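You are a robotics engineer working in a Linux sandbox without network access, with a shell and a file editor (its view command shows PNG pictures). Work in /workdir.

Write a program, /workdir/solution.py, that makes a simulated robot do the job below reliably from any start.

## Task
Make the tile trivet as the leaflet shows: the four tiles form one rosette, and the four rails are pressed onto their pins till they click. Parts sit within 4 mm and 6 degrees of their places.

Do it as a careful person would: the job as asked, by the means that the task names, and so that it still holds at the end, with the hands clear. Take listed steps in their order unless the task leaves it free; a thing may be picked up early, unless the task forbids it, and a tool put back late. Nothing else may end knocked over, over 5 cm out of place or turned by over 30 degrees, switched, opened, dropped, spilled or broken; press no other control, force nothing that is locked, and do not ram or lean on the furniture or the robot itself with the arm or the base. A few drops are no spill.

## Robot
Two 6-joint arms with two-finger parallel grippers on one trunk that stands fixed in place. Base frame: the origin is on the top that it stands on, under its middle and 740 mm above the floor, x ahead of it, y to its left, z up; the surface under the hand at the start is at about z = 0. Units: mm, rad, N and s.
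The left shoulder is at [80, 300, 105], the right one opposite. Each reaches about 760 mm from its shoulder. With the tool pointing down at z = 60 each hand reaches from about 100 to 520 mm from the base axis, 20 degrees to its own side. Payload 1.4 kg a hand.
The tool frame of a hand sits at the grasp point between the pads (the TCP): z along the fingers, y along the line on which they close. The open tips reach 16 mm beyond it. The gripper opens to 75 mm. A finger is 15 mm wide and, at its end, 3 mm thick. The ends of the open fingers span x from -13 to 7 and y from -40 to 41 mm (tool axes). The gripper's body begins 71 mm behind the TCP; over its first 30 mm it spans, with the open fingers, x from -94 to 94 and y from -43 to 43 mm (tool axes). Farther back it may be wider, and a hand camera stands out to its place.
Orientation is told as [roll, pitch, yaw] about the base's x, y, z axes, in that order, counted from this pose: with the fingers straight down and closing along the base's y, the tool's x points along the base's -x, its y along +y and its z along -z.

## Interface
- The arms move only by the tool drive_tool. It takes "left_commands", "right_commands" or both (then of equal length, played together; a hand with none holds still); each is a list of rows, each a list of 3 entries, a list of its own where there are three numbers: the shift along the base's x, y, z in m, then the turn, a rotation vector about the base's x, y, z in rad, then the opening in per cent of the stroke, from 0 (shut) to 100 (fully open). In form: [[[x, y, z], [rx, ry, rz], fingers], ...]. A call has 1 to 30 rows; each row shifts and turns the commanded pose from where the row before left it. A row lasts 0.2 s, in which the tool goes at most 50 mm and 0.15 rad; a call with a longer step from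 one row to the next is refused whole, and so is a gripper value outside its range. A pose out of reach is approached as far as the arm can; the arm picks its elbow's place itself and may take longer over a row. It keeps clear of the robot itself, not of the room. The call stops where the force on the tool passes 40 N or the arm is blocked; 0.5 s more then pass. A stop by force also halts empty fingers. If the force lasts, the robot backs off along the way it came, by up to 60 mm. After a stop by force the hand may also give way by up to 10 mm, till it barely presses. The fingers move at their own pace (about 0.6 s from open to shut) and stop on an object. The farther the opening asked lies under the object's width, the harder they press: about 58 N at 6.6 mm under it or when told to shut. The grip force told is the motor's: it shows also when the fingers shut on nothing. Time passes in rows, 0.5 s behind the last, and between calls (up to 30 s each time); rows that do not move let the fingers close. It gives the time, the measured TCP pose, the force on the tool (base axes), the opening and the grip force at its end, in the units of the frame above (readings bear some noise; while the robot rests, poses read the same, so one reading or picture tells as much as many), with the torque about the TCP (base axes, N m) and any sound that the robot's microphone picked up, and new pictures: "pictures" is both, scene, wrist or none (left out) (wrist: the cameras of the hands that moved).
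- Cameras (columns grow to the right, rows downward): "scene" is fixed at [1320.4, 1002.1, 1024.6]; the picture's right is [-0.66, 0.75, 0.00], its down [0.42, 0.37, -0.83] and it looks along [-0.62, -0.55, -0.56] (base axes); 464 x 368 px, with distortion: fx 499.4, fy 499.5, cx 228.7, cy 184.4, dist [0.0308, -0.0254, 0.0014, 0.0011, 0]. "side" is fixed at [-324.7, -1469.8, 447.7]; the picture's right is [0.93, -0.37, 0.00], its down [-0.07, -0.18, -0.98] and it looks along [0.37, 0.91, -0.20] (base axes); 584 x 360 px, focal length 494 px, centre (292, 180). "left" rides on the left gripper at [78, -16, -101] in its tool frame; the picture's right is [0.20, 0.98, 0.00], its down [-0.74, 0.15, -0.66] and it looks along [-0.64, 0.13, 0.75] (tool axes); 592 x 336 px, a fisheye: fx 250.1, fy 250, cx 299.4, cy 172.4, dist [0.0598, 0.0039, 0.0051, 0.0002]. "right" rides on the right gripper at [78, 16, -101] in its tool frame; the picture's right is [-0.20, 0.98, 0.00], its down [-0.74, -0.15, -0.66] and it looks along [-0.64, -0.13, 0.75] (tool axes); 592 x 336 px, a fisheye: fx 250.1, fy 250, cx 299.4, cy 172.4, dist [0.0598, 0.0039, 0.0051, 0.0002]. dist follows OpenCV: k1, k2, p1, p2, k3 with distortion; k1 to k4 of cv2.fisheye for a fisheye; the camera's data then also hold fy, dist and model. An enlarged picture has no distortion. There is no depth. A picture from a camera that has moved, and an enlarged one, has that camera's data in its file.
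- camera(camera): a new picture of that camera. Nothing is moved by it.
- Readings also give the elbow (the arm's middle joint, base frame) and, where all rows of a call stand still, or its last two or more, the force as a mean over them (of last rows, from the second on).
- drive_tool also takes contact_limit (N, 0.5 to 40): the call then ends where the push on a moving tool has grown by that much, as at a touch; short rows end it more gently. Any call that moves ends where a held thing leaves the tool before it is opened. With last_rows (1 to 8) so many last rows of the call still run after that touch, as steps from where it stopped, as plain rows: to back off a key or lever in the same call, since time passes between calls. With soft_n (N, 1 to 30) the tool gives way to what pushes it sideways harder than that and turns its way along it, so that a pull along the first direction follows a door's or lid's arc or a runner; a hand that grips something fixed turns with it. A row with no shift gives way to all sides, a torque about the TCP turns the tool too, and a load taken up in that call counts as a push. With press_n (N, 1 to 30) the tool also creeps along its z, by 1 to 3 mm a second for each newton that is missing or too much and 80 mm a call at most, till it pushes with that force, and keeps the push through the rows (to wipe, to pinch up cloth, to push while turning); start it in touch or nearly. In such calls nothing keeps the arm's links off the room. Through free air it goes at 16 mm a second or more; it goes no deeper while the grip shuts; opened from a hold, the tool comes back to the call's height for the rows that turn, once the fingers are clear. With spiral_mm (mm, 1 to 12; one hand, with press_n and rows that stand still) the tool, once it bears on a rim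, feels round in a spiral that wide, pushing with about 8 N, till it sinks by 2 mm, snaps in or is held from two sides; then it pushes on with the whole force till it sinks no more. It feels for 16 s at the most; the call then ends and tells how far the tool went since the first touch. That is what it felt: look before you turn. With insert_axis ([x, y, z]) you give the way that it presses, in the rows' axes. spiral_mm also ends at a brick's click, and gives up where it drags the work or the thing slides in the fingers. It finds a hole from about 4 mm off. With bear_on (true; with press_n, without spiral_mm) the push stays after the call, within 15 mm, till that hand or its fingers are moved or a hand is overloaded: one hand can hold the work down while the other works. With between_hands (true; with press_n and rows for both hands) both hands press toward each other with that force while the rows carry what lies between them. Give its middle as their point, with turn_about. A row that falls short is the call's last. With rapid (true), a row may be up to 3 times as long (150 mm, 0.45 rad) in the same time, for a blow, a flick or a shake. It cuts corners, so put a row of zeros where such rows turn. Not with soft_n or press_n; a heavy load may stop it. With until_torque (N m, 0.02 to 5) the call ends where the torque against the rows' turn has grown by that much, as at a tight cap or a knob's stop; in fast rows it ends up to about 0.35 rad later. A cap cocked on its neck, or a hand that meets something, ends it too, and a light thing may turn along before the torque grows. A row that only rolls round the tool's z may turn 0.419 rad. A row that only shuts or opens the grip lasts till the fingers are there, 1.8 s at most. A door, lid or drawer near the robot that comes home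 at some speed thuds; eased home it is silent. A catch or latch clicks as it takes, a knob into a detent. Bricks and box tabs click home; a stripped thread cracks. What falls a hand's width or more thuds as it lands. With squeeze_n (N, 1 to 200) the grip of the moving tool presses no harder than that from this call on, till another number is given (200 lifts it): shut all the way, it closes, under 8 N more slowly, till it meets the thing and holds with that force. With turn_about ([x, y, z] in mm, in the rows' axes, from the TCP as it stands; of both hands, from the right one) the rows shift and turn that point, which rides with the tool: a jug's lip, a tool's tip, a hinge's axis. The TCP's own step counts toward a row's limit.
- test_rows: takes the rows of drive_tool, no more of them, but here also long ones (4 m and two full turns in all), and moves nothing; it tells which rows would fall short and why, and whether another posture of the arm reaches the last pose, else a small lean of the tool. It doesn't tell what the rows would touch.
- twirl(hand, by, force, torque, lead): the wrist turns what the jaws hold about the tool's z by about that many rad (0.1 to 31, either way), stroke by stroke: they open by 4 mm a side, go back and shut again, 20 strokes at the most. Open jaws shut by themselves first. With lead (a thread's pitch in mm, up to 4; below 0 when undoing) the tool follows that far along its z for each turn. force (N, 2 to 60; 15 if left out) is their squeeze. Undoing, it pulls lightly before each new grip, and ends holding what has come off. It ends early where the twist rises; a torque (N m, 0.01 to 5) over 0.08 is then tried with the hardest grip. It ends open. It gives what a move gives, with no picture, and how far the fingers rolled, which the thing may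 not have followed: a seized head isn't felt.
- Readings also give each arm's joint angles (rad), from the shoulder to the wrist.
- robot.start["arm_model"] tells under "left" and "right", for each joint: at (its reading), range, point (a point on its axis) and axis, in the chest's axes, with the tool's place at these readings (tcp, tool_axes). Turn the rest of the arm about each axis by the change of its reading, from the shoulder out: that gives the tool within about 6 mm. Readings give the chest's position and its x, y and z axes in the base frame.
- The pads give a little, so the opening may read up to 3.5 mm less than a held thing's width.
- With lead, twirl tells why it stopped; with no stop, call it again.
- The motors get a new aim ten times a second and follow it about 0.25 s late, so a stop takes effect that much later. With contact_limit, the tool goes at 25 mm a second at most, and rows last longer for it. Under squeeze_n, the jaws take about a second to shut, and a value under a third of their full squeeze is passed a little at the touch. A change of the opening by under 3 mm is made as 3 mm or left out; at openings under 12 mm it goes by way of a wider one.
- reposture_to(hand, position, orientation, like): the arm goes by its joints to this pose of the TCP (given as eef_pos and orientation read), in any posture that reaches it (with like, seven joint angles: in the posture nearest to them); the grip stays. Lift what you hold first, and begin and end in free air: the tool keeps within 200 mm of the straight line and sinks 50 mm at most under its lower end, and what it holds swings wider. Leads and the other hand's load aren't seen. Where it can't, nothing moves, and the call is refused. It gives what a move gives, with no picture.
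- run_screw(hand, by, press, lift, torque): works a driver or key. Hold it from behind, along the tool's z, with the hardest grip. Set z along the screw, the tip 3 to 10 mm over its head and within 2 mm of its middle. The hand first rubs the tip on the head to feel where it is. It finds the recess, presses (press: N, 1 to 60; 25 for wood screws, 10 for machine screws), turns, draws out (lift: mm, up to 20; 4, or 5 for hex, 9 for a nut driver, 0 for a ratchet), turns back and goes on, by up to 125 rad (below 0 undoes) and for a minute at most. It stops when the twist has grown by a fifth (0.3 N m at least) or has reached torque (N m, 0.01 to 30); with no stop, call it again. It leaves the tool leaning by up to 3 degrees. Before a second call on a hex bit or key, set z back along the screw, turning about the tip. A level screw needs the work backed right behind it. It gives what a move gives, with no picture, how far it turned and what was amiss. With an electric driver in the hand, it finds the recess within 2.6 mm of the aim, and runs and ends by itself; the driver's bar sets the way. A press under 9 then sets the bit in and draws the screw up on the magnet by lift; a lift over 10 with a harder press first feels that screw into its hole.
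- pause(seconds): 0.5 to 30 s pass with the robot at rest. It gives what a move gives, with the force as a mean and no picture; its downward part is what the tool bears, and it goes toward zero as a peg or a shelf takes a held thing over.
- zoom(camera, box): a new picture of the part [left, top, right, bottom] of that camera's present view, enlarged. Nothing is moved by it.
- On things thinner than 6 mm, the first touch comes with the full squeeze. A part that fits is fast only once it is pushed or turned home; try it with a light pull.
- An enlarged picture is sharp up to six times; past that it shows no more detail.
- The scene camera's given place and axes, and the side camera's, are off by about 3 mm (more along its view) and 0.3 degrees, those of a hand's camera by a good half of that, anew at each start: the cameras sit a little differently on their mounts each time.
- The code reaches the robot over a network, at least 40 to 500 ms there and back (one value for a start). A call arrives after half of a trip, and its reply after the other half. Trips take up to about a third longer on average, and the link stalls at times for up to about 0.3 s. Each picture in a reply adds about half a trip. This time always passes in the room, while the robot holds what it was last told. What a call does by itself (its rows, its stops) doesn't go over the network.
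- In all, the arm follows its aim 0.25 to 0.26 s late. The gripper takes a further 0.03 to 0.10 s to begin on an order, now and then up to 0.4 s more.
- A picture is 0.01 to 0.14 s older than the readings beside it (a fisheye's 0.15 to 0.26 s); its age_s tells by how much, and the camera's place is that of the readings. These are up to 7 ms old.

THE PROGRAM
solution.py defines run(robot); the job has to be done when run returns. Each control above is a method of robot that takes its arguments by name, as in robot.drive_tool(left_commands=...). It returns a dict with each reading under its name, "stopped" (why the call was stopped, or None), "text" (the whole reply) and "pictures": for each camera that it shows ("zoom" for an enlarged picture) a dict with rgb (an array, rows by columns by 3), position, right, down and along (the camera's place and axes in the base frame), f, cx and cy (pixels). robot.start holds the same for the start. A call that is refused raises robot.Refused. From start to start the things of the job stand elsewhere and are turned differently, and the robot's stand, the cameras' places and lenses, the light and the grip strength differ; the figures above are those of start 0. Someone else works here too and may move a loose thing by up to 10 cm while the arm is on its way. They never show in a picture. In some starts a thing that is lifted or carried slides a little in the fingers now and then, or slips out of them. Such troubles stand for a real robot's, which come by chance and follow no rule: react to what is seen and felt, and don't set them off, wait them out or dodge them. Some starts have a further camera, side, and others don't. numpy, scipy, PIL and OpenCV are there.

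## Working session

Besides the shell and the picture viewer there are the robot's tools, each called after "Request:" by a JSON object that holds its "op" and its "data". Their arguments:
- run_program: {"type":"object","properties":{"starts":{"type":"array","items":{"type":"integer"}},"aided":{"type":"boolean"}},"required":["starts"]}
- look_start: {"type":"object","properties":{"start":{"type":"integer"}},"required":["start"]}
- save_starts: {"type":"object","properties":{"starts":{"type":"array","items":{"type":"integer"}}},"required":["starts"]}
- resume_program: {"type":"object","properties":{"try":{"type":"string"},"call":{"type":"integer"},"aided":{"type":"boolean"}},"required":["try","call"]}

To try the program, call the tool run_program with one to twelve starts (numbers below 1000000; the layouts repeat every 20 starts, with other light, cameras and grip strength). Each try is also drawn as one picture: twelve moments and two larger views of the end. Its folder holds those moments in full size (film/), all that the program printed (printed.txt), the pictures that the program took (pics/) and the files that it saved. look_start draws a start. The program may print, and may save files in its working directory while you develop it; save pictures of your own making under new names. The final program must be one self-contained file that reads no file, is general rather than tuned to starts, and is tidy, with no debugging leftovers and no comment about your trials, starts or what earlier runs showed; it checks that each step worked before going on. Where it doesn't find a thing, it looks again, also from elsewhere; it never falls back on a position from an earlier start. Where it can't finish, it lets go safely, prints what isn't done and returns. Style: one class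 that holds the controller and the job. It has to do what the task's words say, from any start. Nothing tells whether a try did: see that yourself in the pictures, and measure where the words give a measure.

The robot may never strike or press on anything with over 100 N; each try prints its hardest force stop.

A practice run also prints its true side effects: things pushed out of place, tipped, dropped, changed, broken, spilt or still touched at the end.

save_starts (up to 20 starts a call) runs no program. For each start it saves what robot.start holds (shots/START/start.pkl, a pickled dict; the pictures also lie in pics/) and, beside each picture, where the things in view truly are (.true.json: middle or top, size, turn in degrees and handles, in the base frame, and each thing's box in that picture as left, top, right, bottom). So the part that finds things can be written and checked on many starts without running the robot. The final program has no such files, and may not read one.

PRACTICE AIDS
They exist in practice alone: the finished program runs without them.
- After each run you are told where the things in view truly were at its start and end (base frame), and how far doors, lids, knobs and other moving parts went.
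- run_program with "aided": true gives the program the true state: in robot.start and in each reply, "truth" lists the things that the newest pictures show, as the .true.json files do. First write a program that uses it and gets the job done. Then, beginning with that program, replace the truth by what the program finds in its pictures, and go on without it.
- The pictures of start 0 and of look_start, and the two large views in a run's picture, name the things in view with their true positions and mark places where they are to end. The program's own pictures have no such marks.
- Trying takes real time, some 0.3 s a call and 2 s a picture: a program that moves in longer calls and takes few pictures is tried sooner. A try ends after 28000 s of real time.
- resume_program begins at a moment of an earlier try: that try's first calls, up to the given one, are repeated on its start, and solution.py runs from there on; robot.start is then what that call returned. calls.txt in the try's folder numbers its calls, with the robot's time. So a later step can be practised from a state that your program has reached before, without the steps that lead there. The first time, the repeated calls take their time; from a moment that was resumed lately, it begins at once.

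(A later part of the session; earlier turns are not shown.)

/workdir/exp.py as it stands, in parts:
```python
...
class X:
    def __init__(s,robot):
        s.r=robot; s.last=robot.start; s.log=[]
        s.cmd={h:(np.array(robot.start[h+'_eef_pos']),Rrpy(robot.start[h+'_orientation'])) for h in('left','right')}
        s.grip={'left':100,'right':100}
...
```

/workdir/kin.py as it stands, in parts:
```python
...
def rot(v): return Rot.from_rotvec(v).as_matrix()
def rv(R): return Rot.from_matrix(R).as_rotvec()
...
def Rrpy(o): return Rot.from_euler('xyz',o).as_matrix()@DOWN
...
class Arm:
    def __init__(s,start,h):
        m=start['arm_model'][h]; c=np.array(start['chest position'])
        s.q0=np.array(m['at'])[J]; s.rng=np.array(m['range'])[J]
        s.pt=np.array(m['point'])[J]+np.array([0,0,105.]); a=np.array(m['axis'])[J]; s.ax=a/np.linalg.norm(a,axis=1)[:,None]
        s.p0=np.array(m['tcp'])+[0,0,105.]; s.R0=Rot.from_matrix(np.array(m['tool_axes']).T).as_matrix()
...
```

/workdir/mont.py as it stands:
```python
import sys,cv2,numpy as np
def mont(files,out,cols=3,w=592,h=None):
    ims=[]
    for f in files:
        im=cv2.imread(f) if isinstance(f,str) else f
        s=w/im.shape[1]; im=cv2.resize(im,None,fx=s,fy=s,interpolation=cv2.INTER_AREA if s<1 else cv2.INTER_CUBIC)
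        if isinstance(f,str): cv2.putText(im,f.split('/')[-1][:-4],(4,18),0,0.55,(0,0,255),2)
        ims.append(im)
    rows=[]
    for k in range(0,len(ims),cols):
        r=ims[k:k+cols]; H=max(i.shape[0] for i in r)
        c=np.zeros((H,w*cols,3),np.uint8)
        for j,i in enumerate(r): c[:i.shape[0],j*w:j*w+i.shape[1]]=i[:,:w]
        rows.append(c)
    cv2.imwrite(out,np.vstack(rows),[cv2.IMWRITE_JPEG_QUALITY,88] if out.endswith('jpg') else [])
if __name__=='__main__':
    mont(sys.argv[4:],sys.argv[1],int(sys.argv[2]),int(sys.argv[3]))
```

View /workdir/v/m.jpg

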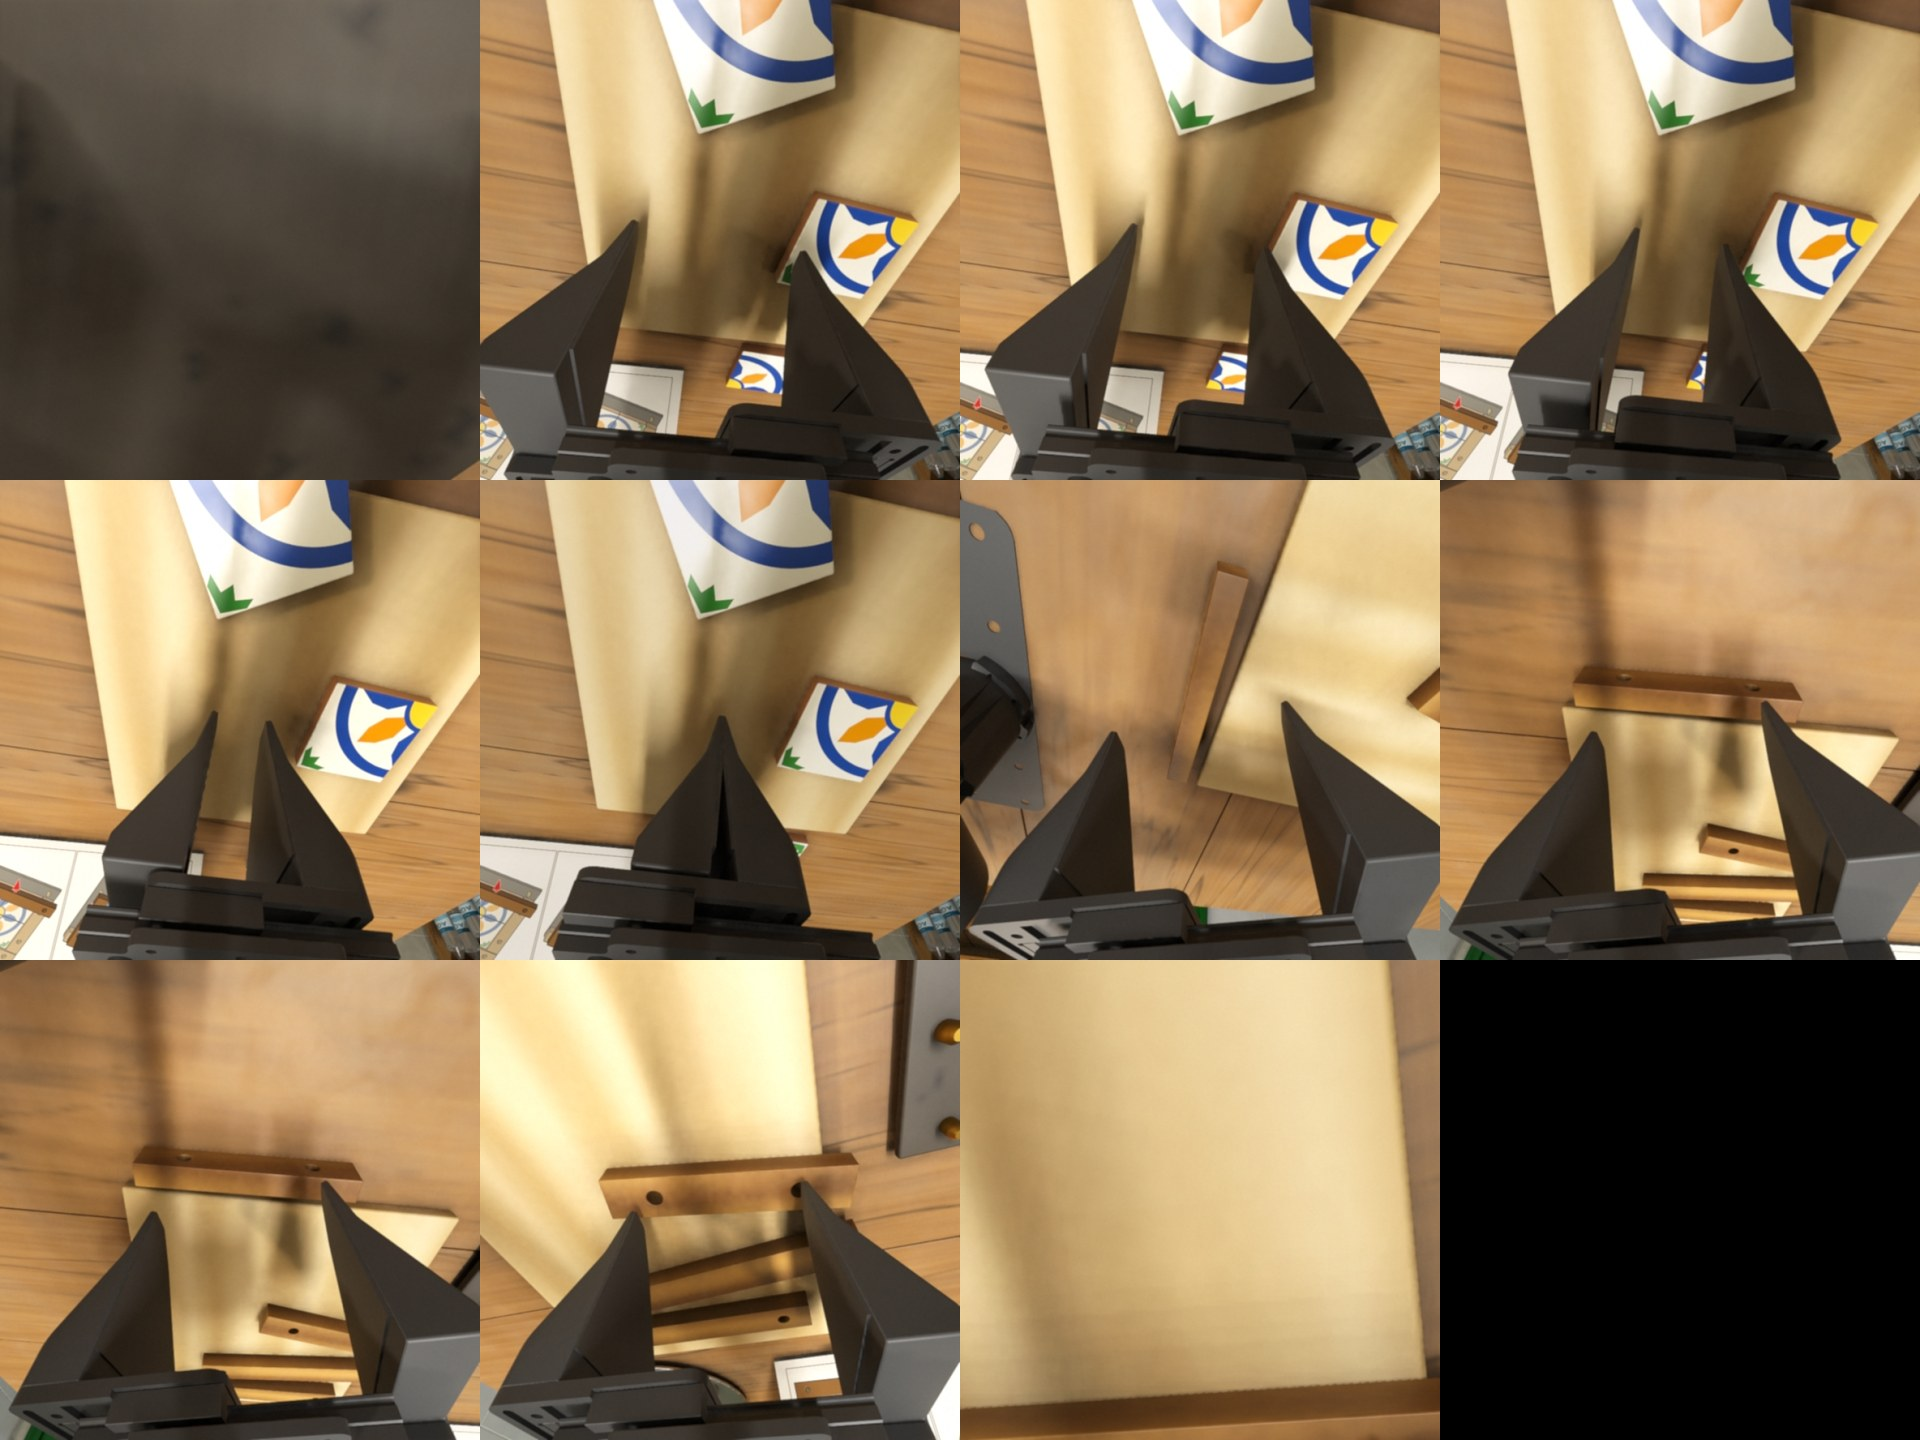

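View /workdir/v/m2.jpg

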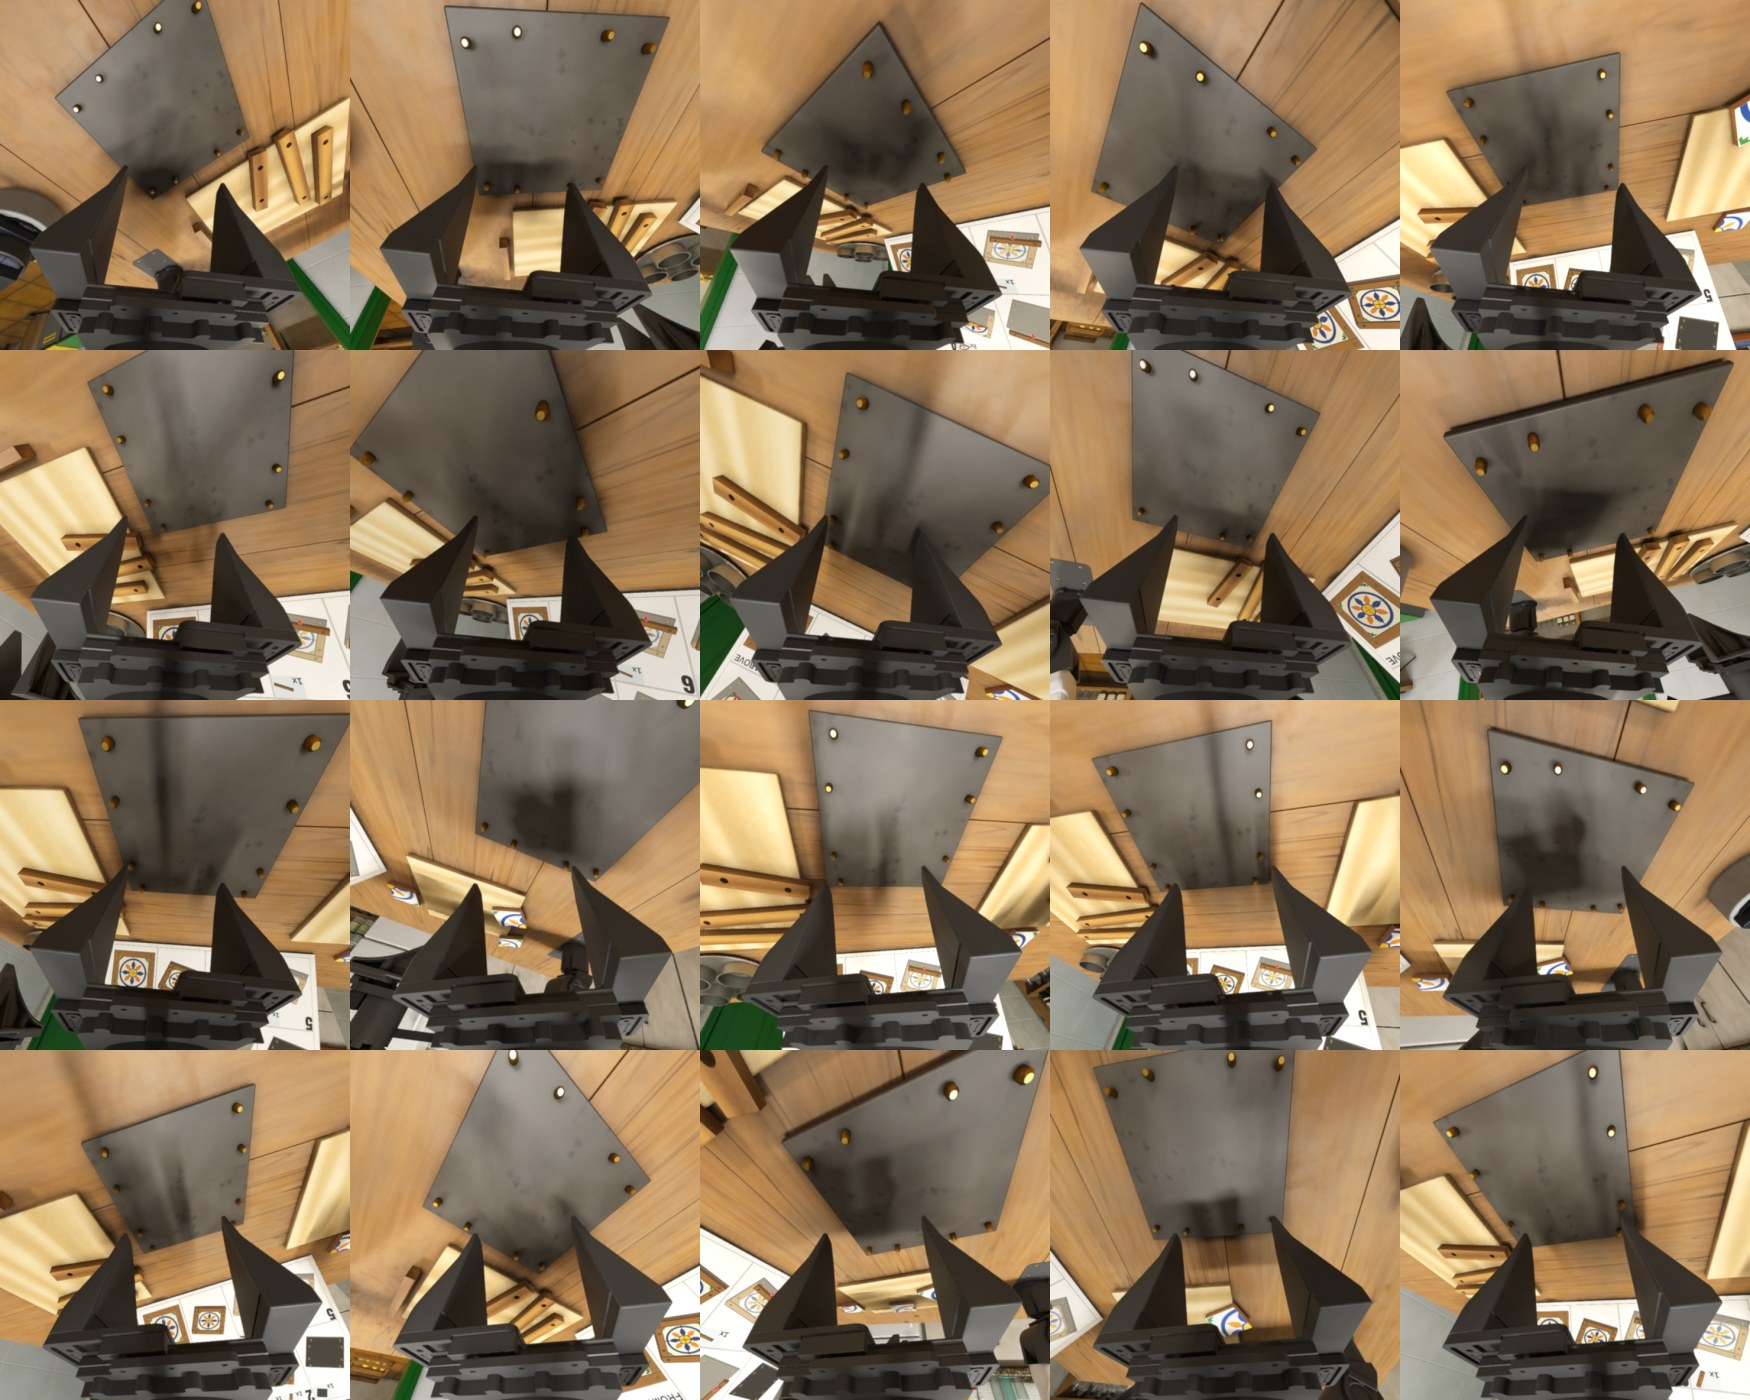

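```bash
cd /workdir; python3 - <<'E'
import pickle,cv2,numpy as np
from mont import mont
st,log=pickle.load(open('runs/005_start9/log.pkl','rb'))
P=[l for l in log if l[0]=='pic']
g=lambda l:np.ascontiguousarray(l[5]['pictures']['zoom']['rgb'][:,:,::-1])
C=[l for l in P if l[1]=='cal']
R=[l for l in P if l[1]=='rail']; S=[l for l in P if l[1]=='side']
mont([g(C[18])[0:250,342:592],g(C[18])[80:330,50:300],g(R[0])[200:400,130:330],g(S[0])[80:400,170:490]],'v/m.jpg',2,700)
E
```

```text
(no output)
```

View /workdir/v/m.jpg

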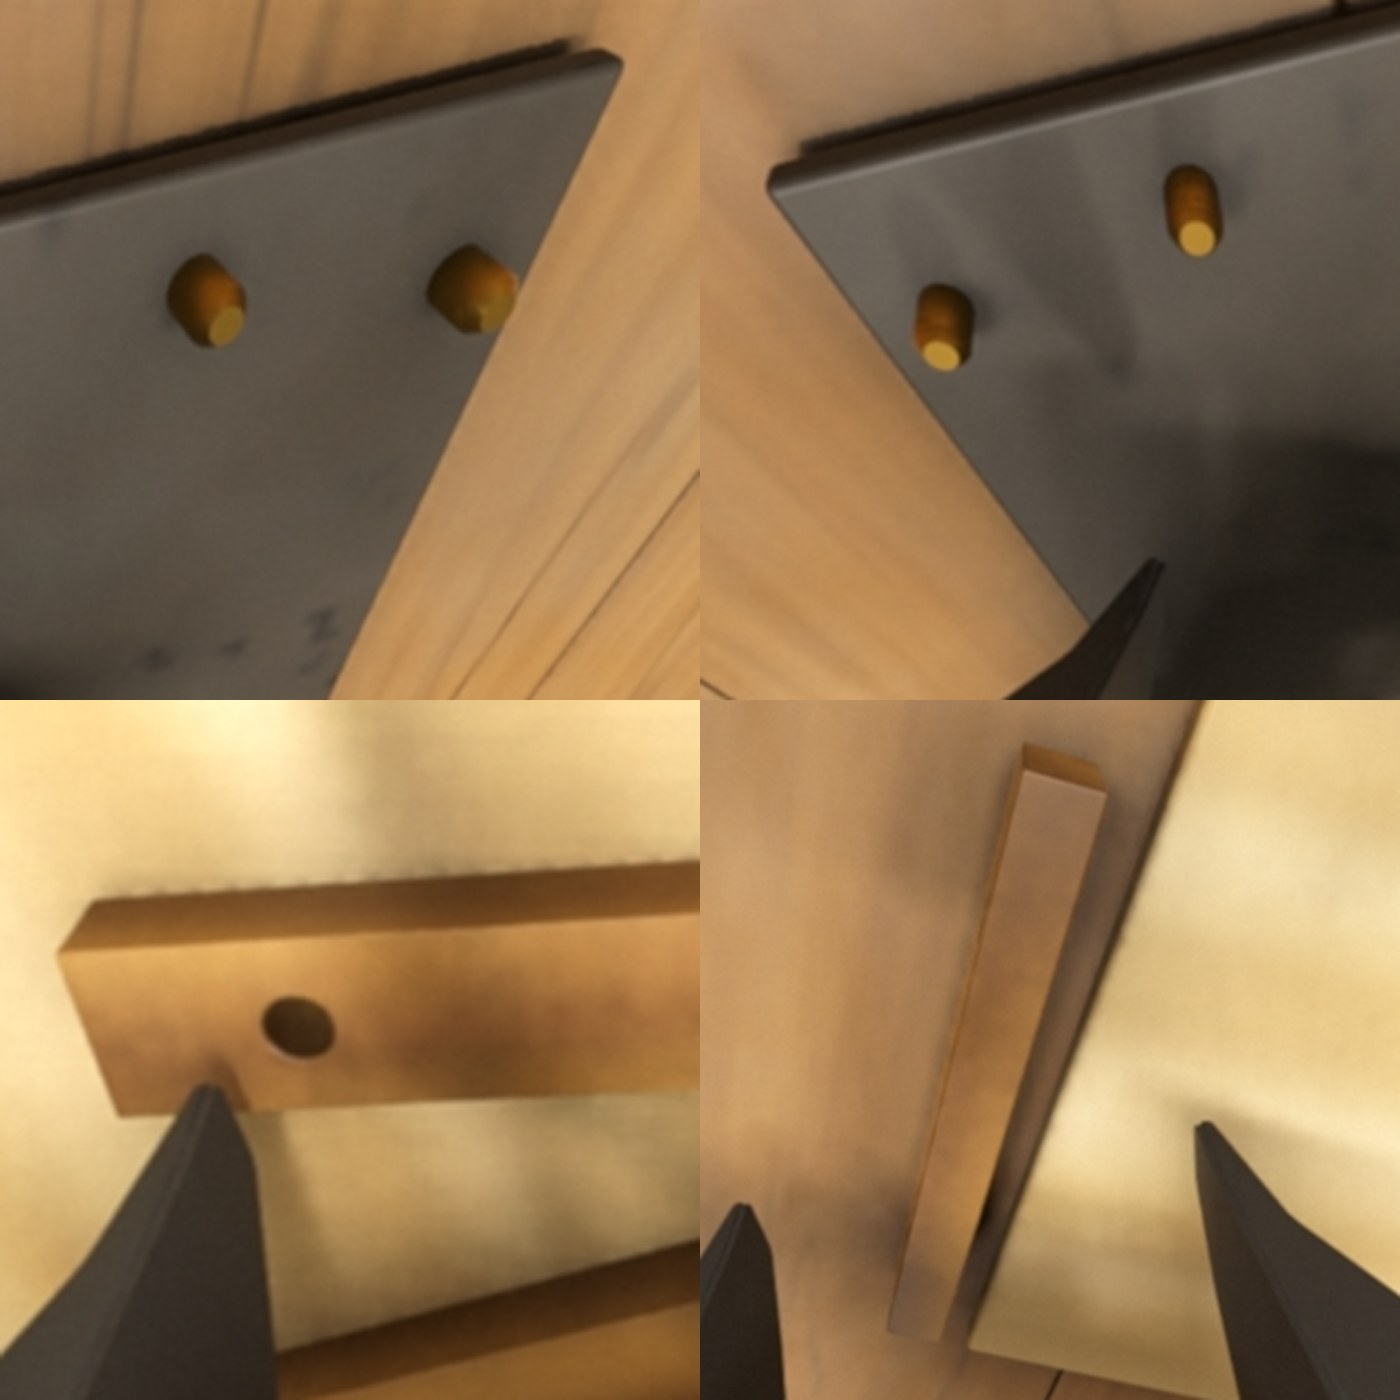

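```bash
cd /workdir; python3 - <<'E'
import pickle,cv2,numpy as np
from mont import mont
from kin import *
np.set_printoptions(precision=4,suppress=True,linewidth=160)
st,log=pickle.load(open('runs/005_start9/log.pkl','rb'))
P=[l for l in log if l[0]=='pic']
g=lambda l:np.ascontiguousarray(l[5]['pictures']['zoom']['rgb'][:,:,::-1])
# camera in tool frame from readings
for h in('left','right'):
  A=[]
  for l in P:
    if l[2]!=h: continue
    z=l[5]['pictures']['zoom'];p=np.array(l[4][h+'_eef_pos']);R=Rrpy(l[4][h+'_orientation'])
    A.append(np.r_[R.T@(z['position']-p),R.T@z['right'],R.T@z['down'],R.T@z['along']])
  A=np.array(A);print(h,A.mean(0),A.std(0))
for i in range(4):
  s=pickle.load(open(f'shots/{i}/start.pkl','rb'))
  for h in('left','right'):
    z=s['pictures'][h];p=np.array(s[h+'_eef_pos']);R=Rrpy(s[h+'_orientation'])
    print(np.r_[R.T@(z['position']-p),R.T@z['right'],R.T@z['down'],R.T@z['along']])
F=[l for l in P if l[1]=='fing']
ims=[]
for l in (F[0],F[3]):
    im=g(l); im=(255*(im/255.)**0.55).astype(np.uint8)[230:592]
    im=cv2.resize(im,None,fx=2.5,fy=2.5,interpolation=cv2.INTER_CUBIC)
    for x in range(0,592,50): cv2.line(im,(int(x*2.5+.75),0),(int(x*2.5+.75),2000),(255,0,0),1); cv2.putText(im,str(x),(int(x*2.5),15),0,.5,(0,0,255),1)
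    for y in range(250,592,50): cv2.line(im,(0,int((y-230)*2.5+.75)),(2000,int((y-230)*2.5+.75)),(255,0,0),1); cv2.putText(im,str(y),(0,int((y-230)*2.5)),0,.5,(0,0,255),1)
    ims.append(im); print(l[4]['left_finger_gap'])
cv2.imwrite('v/m.jpg',np.vstack(ims))
E
```

```text
left [  77.2109  -16.2875 -101.499     0.2014    0.9795    0.0001   -0.7384    0.1518   -0.657    -0.6436    0.1323    0.7539] [0.2401 0.4396 0.2055 0.0008 0.0002 0.0008 0.0005 0.0006 0.0006 0.0006 0.0009 0.0005]
right [  77.3284   16.3389 -101.8363   -0.2046    0.9788    0.0002   -0.7381   -0.1542   -0.6568   -0.6429   -0.1346    0.754 ] [0.4148 0.5269 0.2475 0.001  0.0002 0.0008 0.0008 0.0009 0.0008 0.0008 0.0009 0.0007]
[  78.1765  -16.3049 -101.6027    0.2029    0.9793    0.0007   -0.7392    0.1537   -0.6556   -0.6422    0.1324    0.755 ]
[  76.9885   15.9627 -101.8492   -0.204     0.979     0.0004   -0.7386   -0.1535   -0.6564   -0.6425   -0.1342    0.7544]
[  77.683   -16.8079 -101.5328    0.2021    0.9794    0.0005   -0.7395    0.1529   -0.6555   -0.6421    0.1322    0.7552]
[  76.794    16.4553 -102.2104   -0.2043    0.979     0.0007   -0.7393   -0.1537   -0.6556   -0.6417   -0.1345    0.7551]
[  77.1806  -16.1552 -101.188     0.2016    0.9794    0.0006   -0.738     0.1523   -0.6574   -0.6441    0.132     0.7535]
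[  78.3555   16.9115 -102.2652   -0.2042    0.9789    0.001    -0.738    -0.1533   -0.6571   -0.6431   -0.1349    0.7538]
[  76.9488  -16.162  -101.5705    0.2037    0.979    -0.0013   -0.7397    0.1531   -0.6552   -0.6413    0.1344    0.7554]
[  78.1518   16.955  -101.994    -0.201     0.9796   -0.0005   -0.7397   -0.1521   -0.6554   -0.6422   -0.1314    0.7553]
75.1
22.0
```

View /workdir/v/m.jpg

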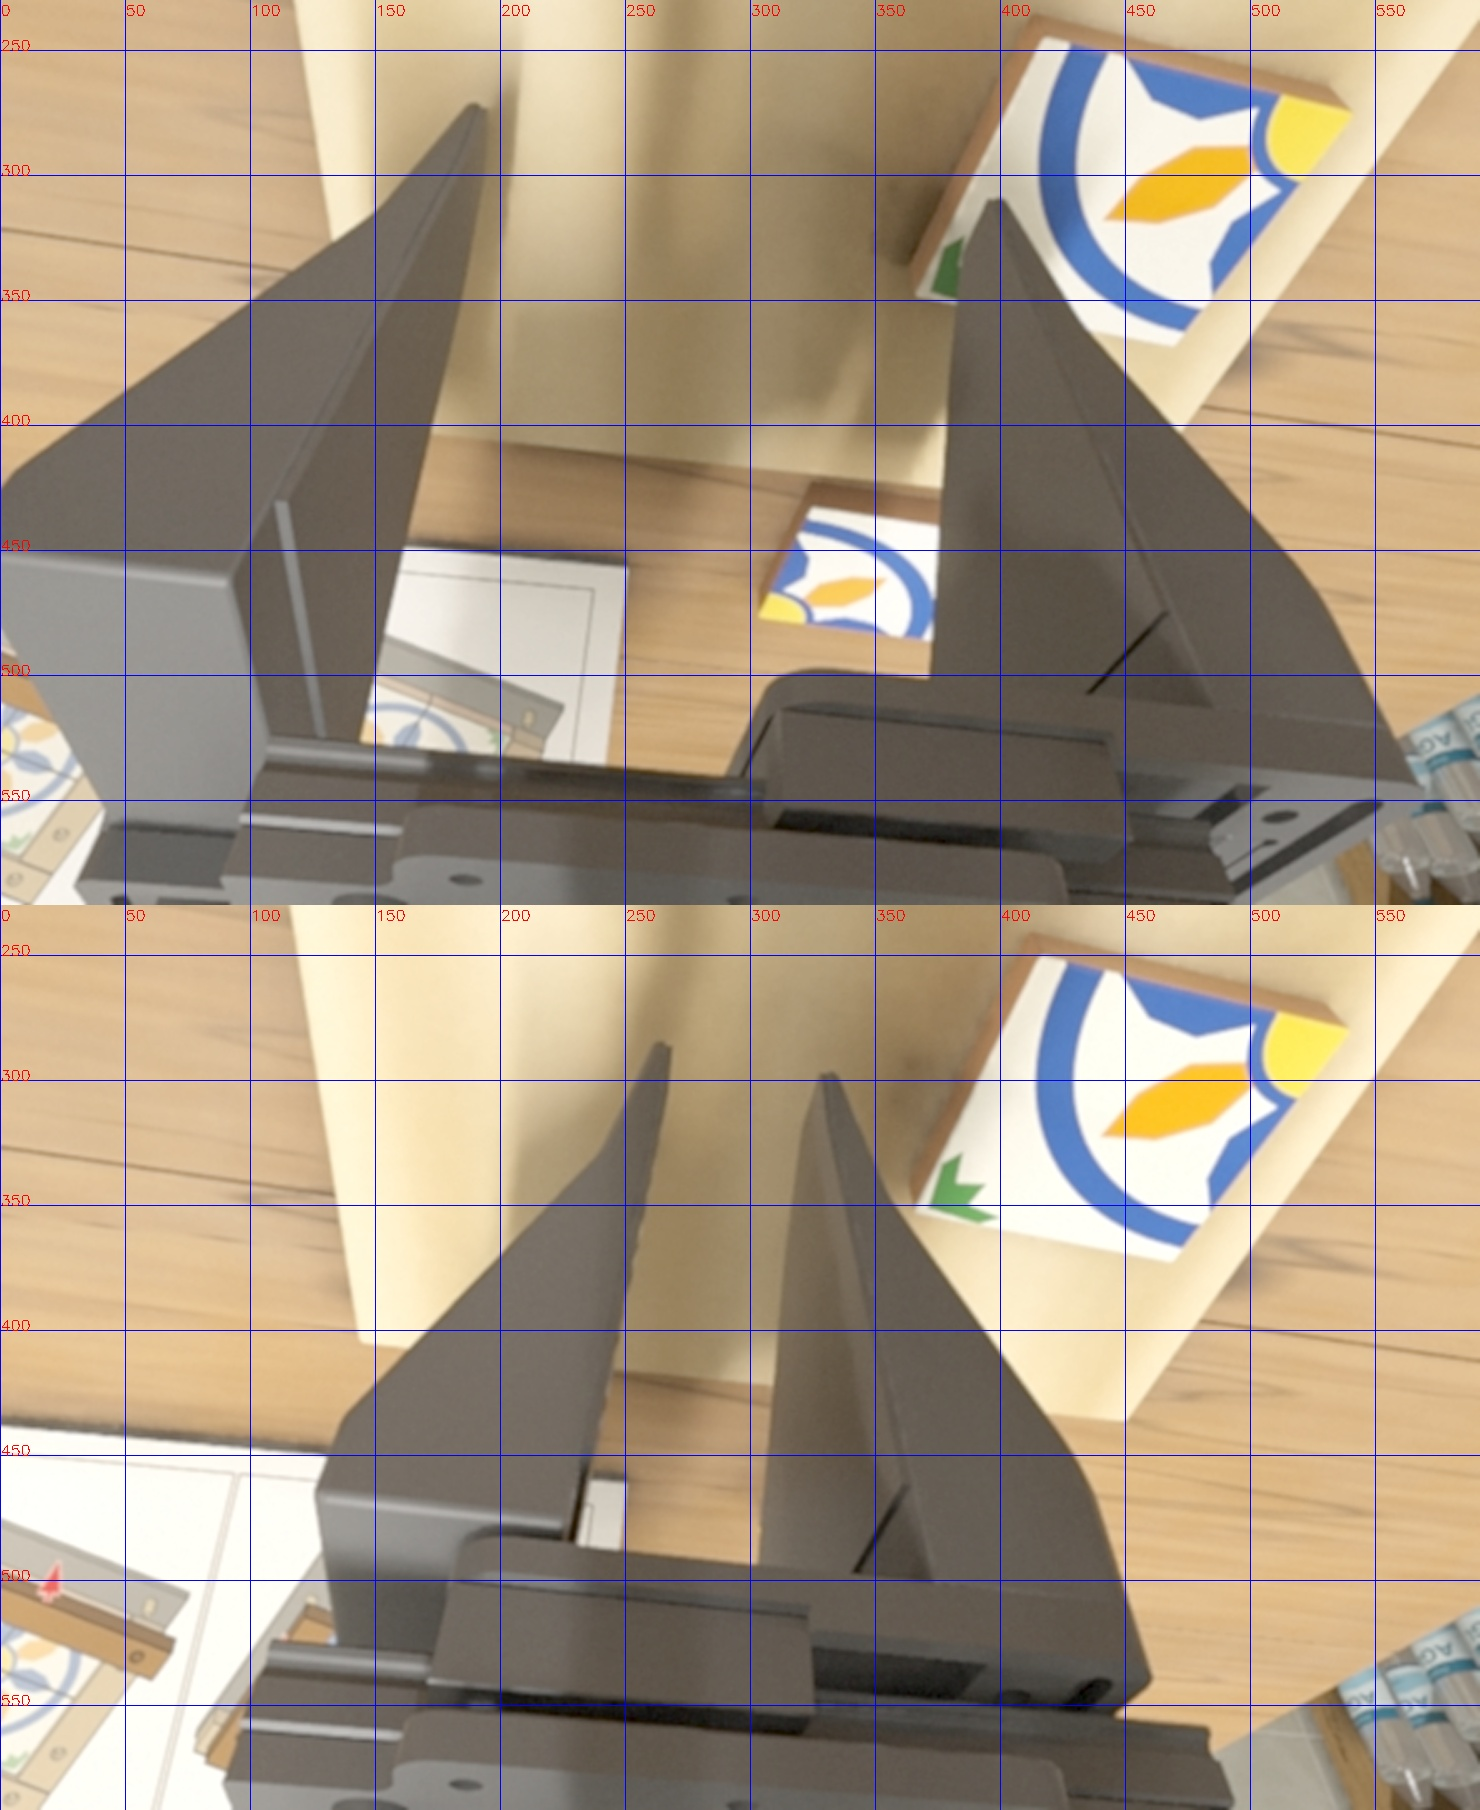

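```bash
cd /workdir; python3 - <<'E'
import numpy as np
np.set_printoptions(precision=1,suppress=True)
C=np.array([77.2,-16.3,-101.5]);A=np.array([[0.2014,0.9795,0.0001],[-0.7384,0.1518,-0.657],[-0.6436,0.1323,0.7539]])
def tri(a,b,s):
    M=np.zeros((3,3));v=np.zeros(3)
    for uv,g in((a,75.1),(b,22.0)):
        d=A.T@np.array([(uv[0]-294.4)/380,(uv[1]-349)/380,1]);d/=np.linalg.norm(d)
        o=C-[0,s*g/2,0];Pm=np.eye(3)-np.outer(d,d);M+=Pm;v+=Pm@o
    return np.linalg.solve(M,v)
for n,a,b,s in[('A tip in',(194,273),(268,286.5),-1),('A tip out',(188,271),(262,284),-1),('A knee',(150,315),(237,332),-1),('A sh',(5,419),(138,435),-1),('A in base',(92,462),(226,477),-1),('B tip in',(395,310),(328,298),1),('B tip out',(401,310),(334,297),1),('B knee',(436,364),(355,347),1),('B sh',(526,466),(436,459),1),('B far knee',(386,334),(320,322),1),('B slot',(467,474),(363,462),1),('B rack',(310,500),(187,486),1)]:
    print(n,tri(a,b,s))
E
```

```text
A tip in [ 3.2  0.1 17.7]
A tip out [ 3.1 -2.1 18.6]
A knee [ 1.5 -7.9 -8.3]
A sh [  4.  -24.7 -51.9]
A in base [  3.9  -4.7 -59.4]
B tip in [ 2.3  0.9 18.1]
B tip out [ 3.3  2.9 17.6]
B knee [  7.1   5.6 -15.1]
B sh [ -1.1  27.  -44.5]
B far knee [-6.4 -0.2 14. ]
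B slot [  3.5   4.3 -51.7]
B rack [ -0.  -34.5 -60.4]
```

```bash
cd /workdir
cat > vis0.py <<'E'
import numpy as np,cv2
from types import SimpleNamespace as NS
from kin import *
def pose(R,p):
    T=np.eye(4);T[:3,:3]=R;T[:3,3]=p;return T
inv=np.linalg.inv
def app(T,P): return np.asarray(P,float)@T[:3,:3].T+T[:3,3]
def Rz(a): return rot([0,0,a])
def mkview(l):
    z=l[5]['pictures']['zoom'];h=l[2];r=l[4]
    Tt=pose(Rrpy(r[h+'_orientation']),r[h+'_eef_pos'])
    Rc=Rot.from_matrix(np.array([z['right'],z['down'],z['along']]).T).as_matrix()
    Tc=pose(Rc,z['position'])
    v=NS(img=z['rgb'].astype(np.float32),f=z['f'],c=np.array([z['cx'],z['cy']]),cam=Tc,tool=Tt,h=h,q=np.array(r[h+'_joint angles'])[J],gap=r[h+'_finger_gap'])
    v.mount=inv(Tt)@Tc
    v.free=fmask(v)
    return v
def proj(v,P): return P[...,:2]/np.maximum(P[...,2:],1)*v.f+v.c
FING=[(19,-7,5,3.5),(-10,-14,6,8.5),(-46,-22,6,28),(-64,-26,6,32)]
def fmask(v):
    m=np.ones(v.img.shape[:2],np.uint8);Ti=inv(v.mount)
    def fill(P): cv2.fillConvexPoly(m,cv2.convexHull(np.round(proj(v,app(Ti,P))).astype(np.int32)),0)
    for s in(-1,1):
        rings=[[(x,s*(v.gap/2+y),z) for x in(x0,x1) for y in(-0.5,t)] for z,x0,x1,t in FING]
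        for a,b in zip(rings,rings[1:]): fill(a+b)
    fill([(x,y,z) for x in(-40,12) for y in(-75,75) for z in(-58,-130)])
    return cv2.erode(m,np.ones((5,5),np.uint8))
def profiles(v,img,uv,n,rng,step=1.):
    t=np.arange(-rng-1,rng+1.01,step,dtype=np.float32)
    tg=np.c_[-n[:,1],n[:,0]]
    acc=0
    for o in(-1.5,0,1.5):
        xy=(uv[:,None]+t[None,:,None]*n[:,None]+o*tg[:,None]).astype(np.float32)
        acc=acc+cv2.remap(img,xy[...,0],xy[...,1],cv2.INTER_LINEAR,borderMode=cv2.BORDER_REPLICATE)/3
    xy=(uv[:,None]+t[None,:,None]*n[:,None]).astype(np.float32)
    ok=cv2.remap(v.free,xy[...,0],xy[...,1],cv2.INTER_NEAREST,borderValue=0)>0
    return t,acc,ok
G=dict(h=82.5,zt=10.,pl=(63.,70.5),ps=(70.5,35.),r0=4.,r1=2.4,zs=18.,ztip=22.)
def base_samples(eye,G,pins=True):
    P=[];N=[];K=[]
    for k in range(4):
        n=Rz(k*np.pi/2)@[1,0,0];d=np.array([-n[1],n[0],0])
        if eye@n<G['h']-2:
            for s in np.linspace(-76,76,24): P.append(n*G['h']+d*s+[0,0,G['zt']-0.4]);N.append(d);K.append(-1)
    if pins:
      for i,(a,b) in enumerate([(sx*p[0],sy*p[1]) for p in(G['pl'],G['ps']) for sx in(-1,1) for sy in(-1,1)]):
        c=np.array([a,b,0.]);e=c+[0,0,16]-eye;e/=-e[2]
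        for th in np.arange(12)*np.pi/6:
            n=np.array([np.cos(th),np.sin(th),0])
            rings=[(G['r0'],G['zt']),(G['r0'],G['zs']),(G['r1'],G['ztip'])]
            r,z=max(rings,key=lambda rz:rz[0]+rz[1]*(e@n))
            P.append(c+n*r+[0,0,z]);N.append([n[1],-n[0],0]);K.append(i)
    return np.array(P),np.array(N),np.array(K)
def geom(v,T,P,D):
    Pc=app(T,P);uv=proj(v,Pc);d=proj(v,app(T,P+D*0.1))-uv;d/=np.linalg.norm(d,axis=1)[:,None]
    n=np.c_[-d[:,1],d[:,0]]
    g=np.c_[n*v.f/Pc[:,2:],-((uv-v.c)*n).sum(1)/Pc[:,2]]@T[:3,:3]
    return uv,n,np.c_[g,np.cross(P,g)]
def fit_base(v,T,G,sched):
    for rng,sig,pins in sched:
        P,D,K=base_samples(inv(T)[:3,3],G,pins)
        uv,n,Jm=geom(v,T,P,D)
        t,pr,ok=profiles(v,v.img,uv,n,rng)
        s=(pr[...,0]-pr[...,2])/((pr[...,0]+pr[...,2]).mean(1,keepdims=True)+20)
        r=np.maximum(s[:,2:]-s[:,:-2],0)*(ok[:,2:]&ok[:,:-2]);t=t[1:-1]
        d=np.zeros(6)
        for sg in sig:
            w=r**3*np.exp(-0.5*((t-(Jm@d)[:,None])/sg)**2);W=w.sum(1)
            m=(w*t).sum(1)/(W+1e-12);wt=W/(W+0.05**3)*ok[:,len(t)//2+1]
            if sg<2.5: wt=wt/(1+((m-Jm@d)/0.7)**2)
            H=Jm.T@(Jm*wt[:,None])+np.diag([1e-3]*3+[30]*3)*sg
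            d=np.linalg.solve(H,Jm.T@(wt*m))
        T=T@pose(rot(d[3:]),d[:3])
    return T,NS(uv=uv+n*m[:,None],n=n,w=wt,res=m-Jm@d,K=K,P=P,D=D,J=Jm)
E
cat > t1.py <<'E'
import pickle
from vis0 import *
from mont import mont
np.set_printoptions(precision=2,suppress=True,linewidth=160)
st,log=pickle.load(open('runs/005_start9/log.pkl','rb'))
V=[mkview(l) for l in log if l[0]=='pic' and l[1]=='cal']
B=pose(Rz(-np.pi/2),[245,-8,0]);ims=[]
for v in V:
    T=inv(v.cam)@B
    T,o=fit_base(v,T,G,[(45,[25,15,10,6],False),(15,[8,5,3],False),(10,[5,4,3,2],True),(6,[3,2,2],True)])
    E=B@inv(T)@inv(v.mount)
    print(v.h,v.tool[:3,3],E[:3,3]-v.tool[:3,3],np.degrees(rv(E[:3,:3]@v.tool[:3,:3].T)),np.sqrt((o.w*o.res**2).sum()/o.w.sum()).round(2),o.w.sum().round())
    im=v.img[:,:,::-1].astype(np.uint8).copy();im[v.free==0]=im[v.free==0]//2+np.array([90,0,0],np.uint8)
    for p in proj(v,app(T,o.P)): cv2.circle(im,tuple(int(a*16) for a in p),12,(0,255,0),-1,cv2.LINE_AA,4)
    ims.append(im);v.T=T
mont(ims[::4][:6]+ims[-3:],'v/m.jpg',3,592)
pickle.dump(V,open('V9.pkl','wb'))
E
python3 t1.py
```

```text
left [220.4 -20.1 126.6] [ 0.39  2.62 -0.18] [ 0.84 -0.07 -0.23] 0.51 100.0
left [273.2 -11.1  55.1] [-3.06  3.87 -0.74] [ 0.6  -0.48 -0.53] 0.55 69.0
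left [210.2 -26.7  90. ] [-0.01  3.11 -0.86] [ 0.62 -0.17 -0.23] 0.55 91.0
left [253.   33.4  77.5] [-2.6   0.37  0.85] [ 0.43 -0.5  -0.55] 0.53 94.0
left [219.8  26.2  76.9] [-3.6   3.76  0.47] [ 1.89  0.29 -0.31] 1.29 25.0
left [263.8  24.4 113.9] [-3.01  1.3   0.96] [ 0.66 -0.5  -0.51] 0.63 74.0
left [260.9  14.2  61.2] [-0.04  1.42  0.41] [ 0.3  -0.12 -0.31] 0.64 69.0
left [254.4  16.5  92.4] [-3.49  1.    0.33] [ 0.55 -0.58 -0.54] 0.56 88.0
left [224.7  14.9 113.7] [-3.25  0.32  0.04] [ 0.23 -0.42 -0.34] 0.56 70.0
left [287.8  -8.3 119.7] [-2.84 -0.7   0.75] [ 0.24 -0.78 -0.47] 0.54 93.0
left [283.6 -32.9 109.8] [-2.43  1.62 -0.05] [ 0.23 -0.54 -0.53] 0.53 91.0
left [225.5 -10.3 125. ] [-4.1  -0.37 -0.08] [ 0.31 -0.63 -0.51] 0.57 79.0
left [268.7  23.   55.2] [-4.03  4.13 -1.08] [ 0.48 -1.16 -0.64] 0.81 41.0
left [278.2 -37.9  71.3] [-2.68  3.72 -1.23] [ 0.59 -0.24 -0.39] 0.53 62.0
left [244.  -24.1  66.6] [-3.66  1.57 -0.86] [ 0.87 -0.73 -0.47] 0.61 53.0
left [226.6 -25.4  54.9] [-14.15 -18.6  -31.12] [  3.81 -18.     4.71] 0.48 20.0
left [260.6 -24.4 110.4] [ 0.64  1.48 -0.15] [ 0.34  0.03 -0.14] 0.49 96.0
left [258.  -35.8  80.3] [-4.38  2.71 -0.31] [ 0.06 -0.39 -0.59] 0.57 65.0
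left [219.9   6.3  58.9] [ 0.72  5.99 -1.  ] [ 0.83 -0.22 -0.36] 0.68 58.0
left [259.6 -23.3  86.4] [21.23 20.77 -7.66] [ 0.42 11.01 -0.5 ] 0.49 42.0
left [248.3 -24.2  80.8] [-4.3   1.5  -0.73] [ 0.48 -0.38 -0.55] 0.6 71.0
left [227.7 -11.5  79. ] [ 2.15  2.59 -0.18] [ 0.38  0.02 -0.27] 0.52 92.0
right [248.8  35.5 112.6] [ 6.7  -9.3  -7.99] [-4.42 -0.99  0.77] 0.51 58.0
right [226.3 -44.5  91.6] [ 1.43 -6.75 -6.97] [-3.66  0.38  1.35] 0.58 73.0
right [255.8 -35.6 113. ] [ 1.56 -6.67 -4.28] [-3.73  0.28  1.45] 0.54 95.0
right [221.1  16.2 118.6] [ 3.5  -9.55 -8.56] [-3.94 -0.37  0.97] 0.59 79.0
right [244.7  37.1 119.5] [ 2.91 -7.07 -5.09] [-3.49 -0.13  1.63] 0.54 95.0
right [240.1  41.2  76.9] [  5.48 -10.66  -6.62] [-4.02 -0.35  1.25] 0.59 65.0
right [254.   -7.6  82.6] [ 7.77 -9.39 -4.43] [-3.16  0.82  1.64] 0.63 61.0
right [296.2 -31.4  90.5] [ 0.98 -5.43 -5.3 ] [-3.2   0.97  1.49] 0.53 78.0
right [211.8 -24.4 122.1] [ 2.59 -8.7  -7.02] [-3.71 -0.1   1.06] 0.58 79.0
right [266.9  13.3  99.5] [ 7.39 -9.55 -7.5 ] [-3.91 -0.36  1.22] 0.55 69.0
right [242.  -14.3  87.1] [ 1.88 -7.08 -6.15] [-3.08  0.4   1.62] 0.57 91.0
right [274.4  13.1  86.1] [ 6.39 -8.16 -2.69] [-3.52  0.21  1.36] 0.54 87.0
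right [272.2 -19.   76.5] [ 3.24 -9.72 -6.11] [-3.82 -0.34  1.27] 0.67 63.0
right [254.4  11.7 115.1] [ 6.13 -7.63 -2.85] [-3.42 -0.32  1.35] 0.56 96.0
right [213.9  43.8  99.6] [ 7.94 -7.77 -3.78] [-3.7  -0.9   1.45] 0.59 78.0
right [236.  -41.4 107.7] [ 2.53 -6.11 -4.08] [-3.21  0.38  1.6 ] 0.53 93.0
right [251.3  35.2  96.6] [ 3.29 -6.76 -4.32] [-3.14  0.1   1.61] 0.53 87.0
right [284.8 -39.2 119. ] [ 2.9  -8.87 -6.04] [-3.66 -0.01  1.17] 0.66 70.0
right [231.8 -31.9  99.9] [ 3.47 -6.38 -4.61] [-3.24  0.28  1.68] 0.53 89.0
right [250.9 -39.1 104.9] [  7.77 -11.38  -2.45] [-3.    0.14  1.44] 0.53 58.0
right [210.2 -47.4  84. ] [ 1.83 -7.85 -5.37] [-3.54  0.22  1.54] 0.6 75.0
right [232.6 -42.6 121.7] [ 3.17 -7.27 -2.12] [-3.61 -0.11  1.53] 0.61 79.0
```

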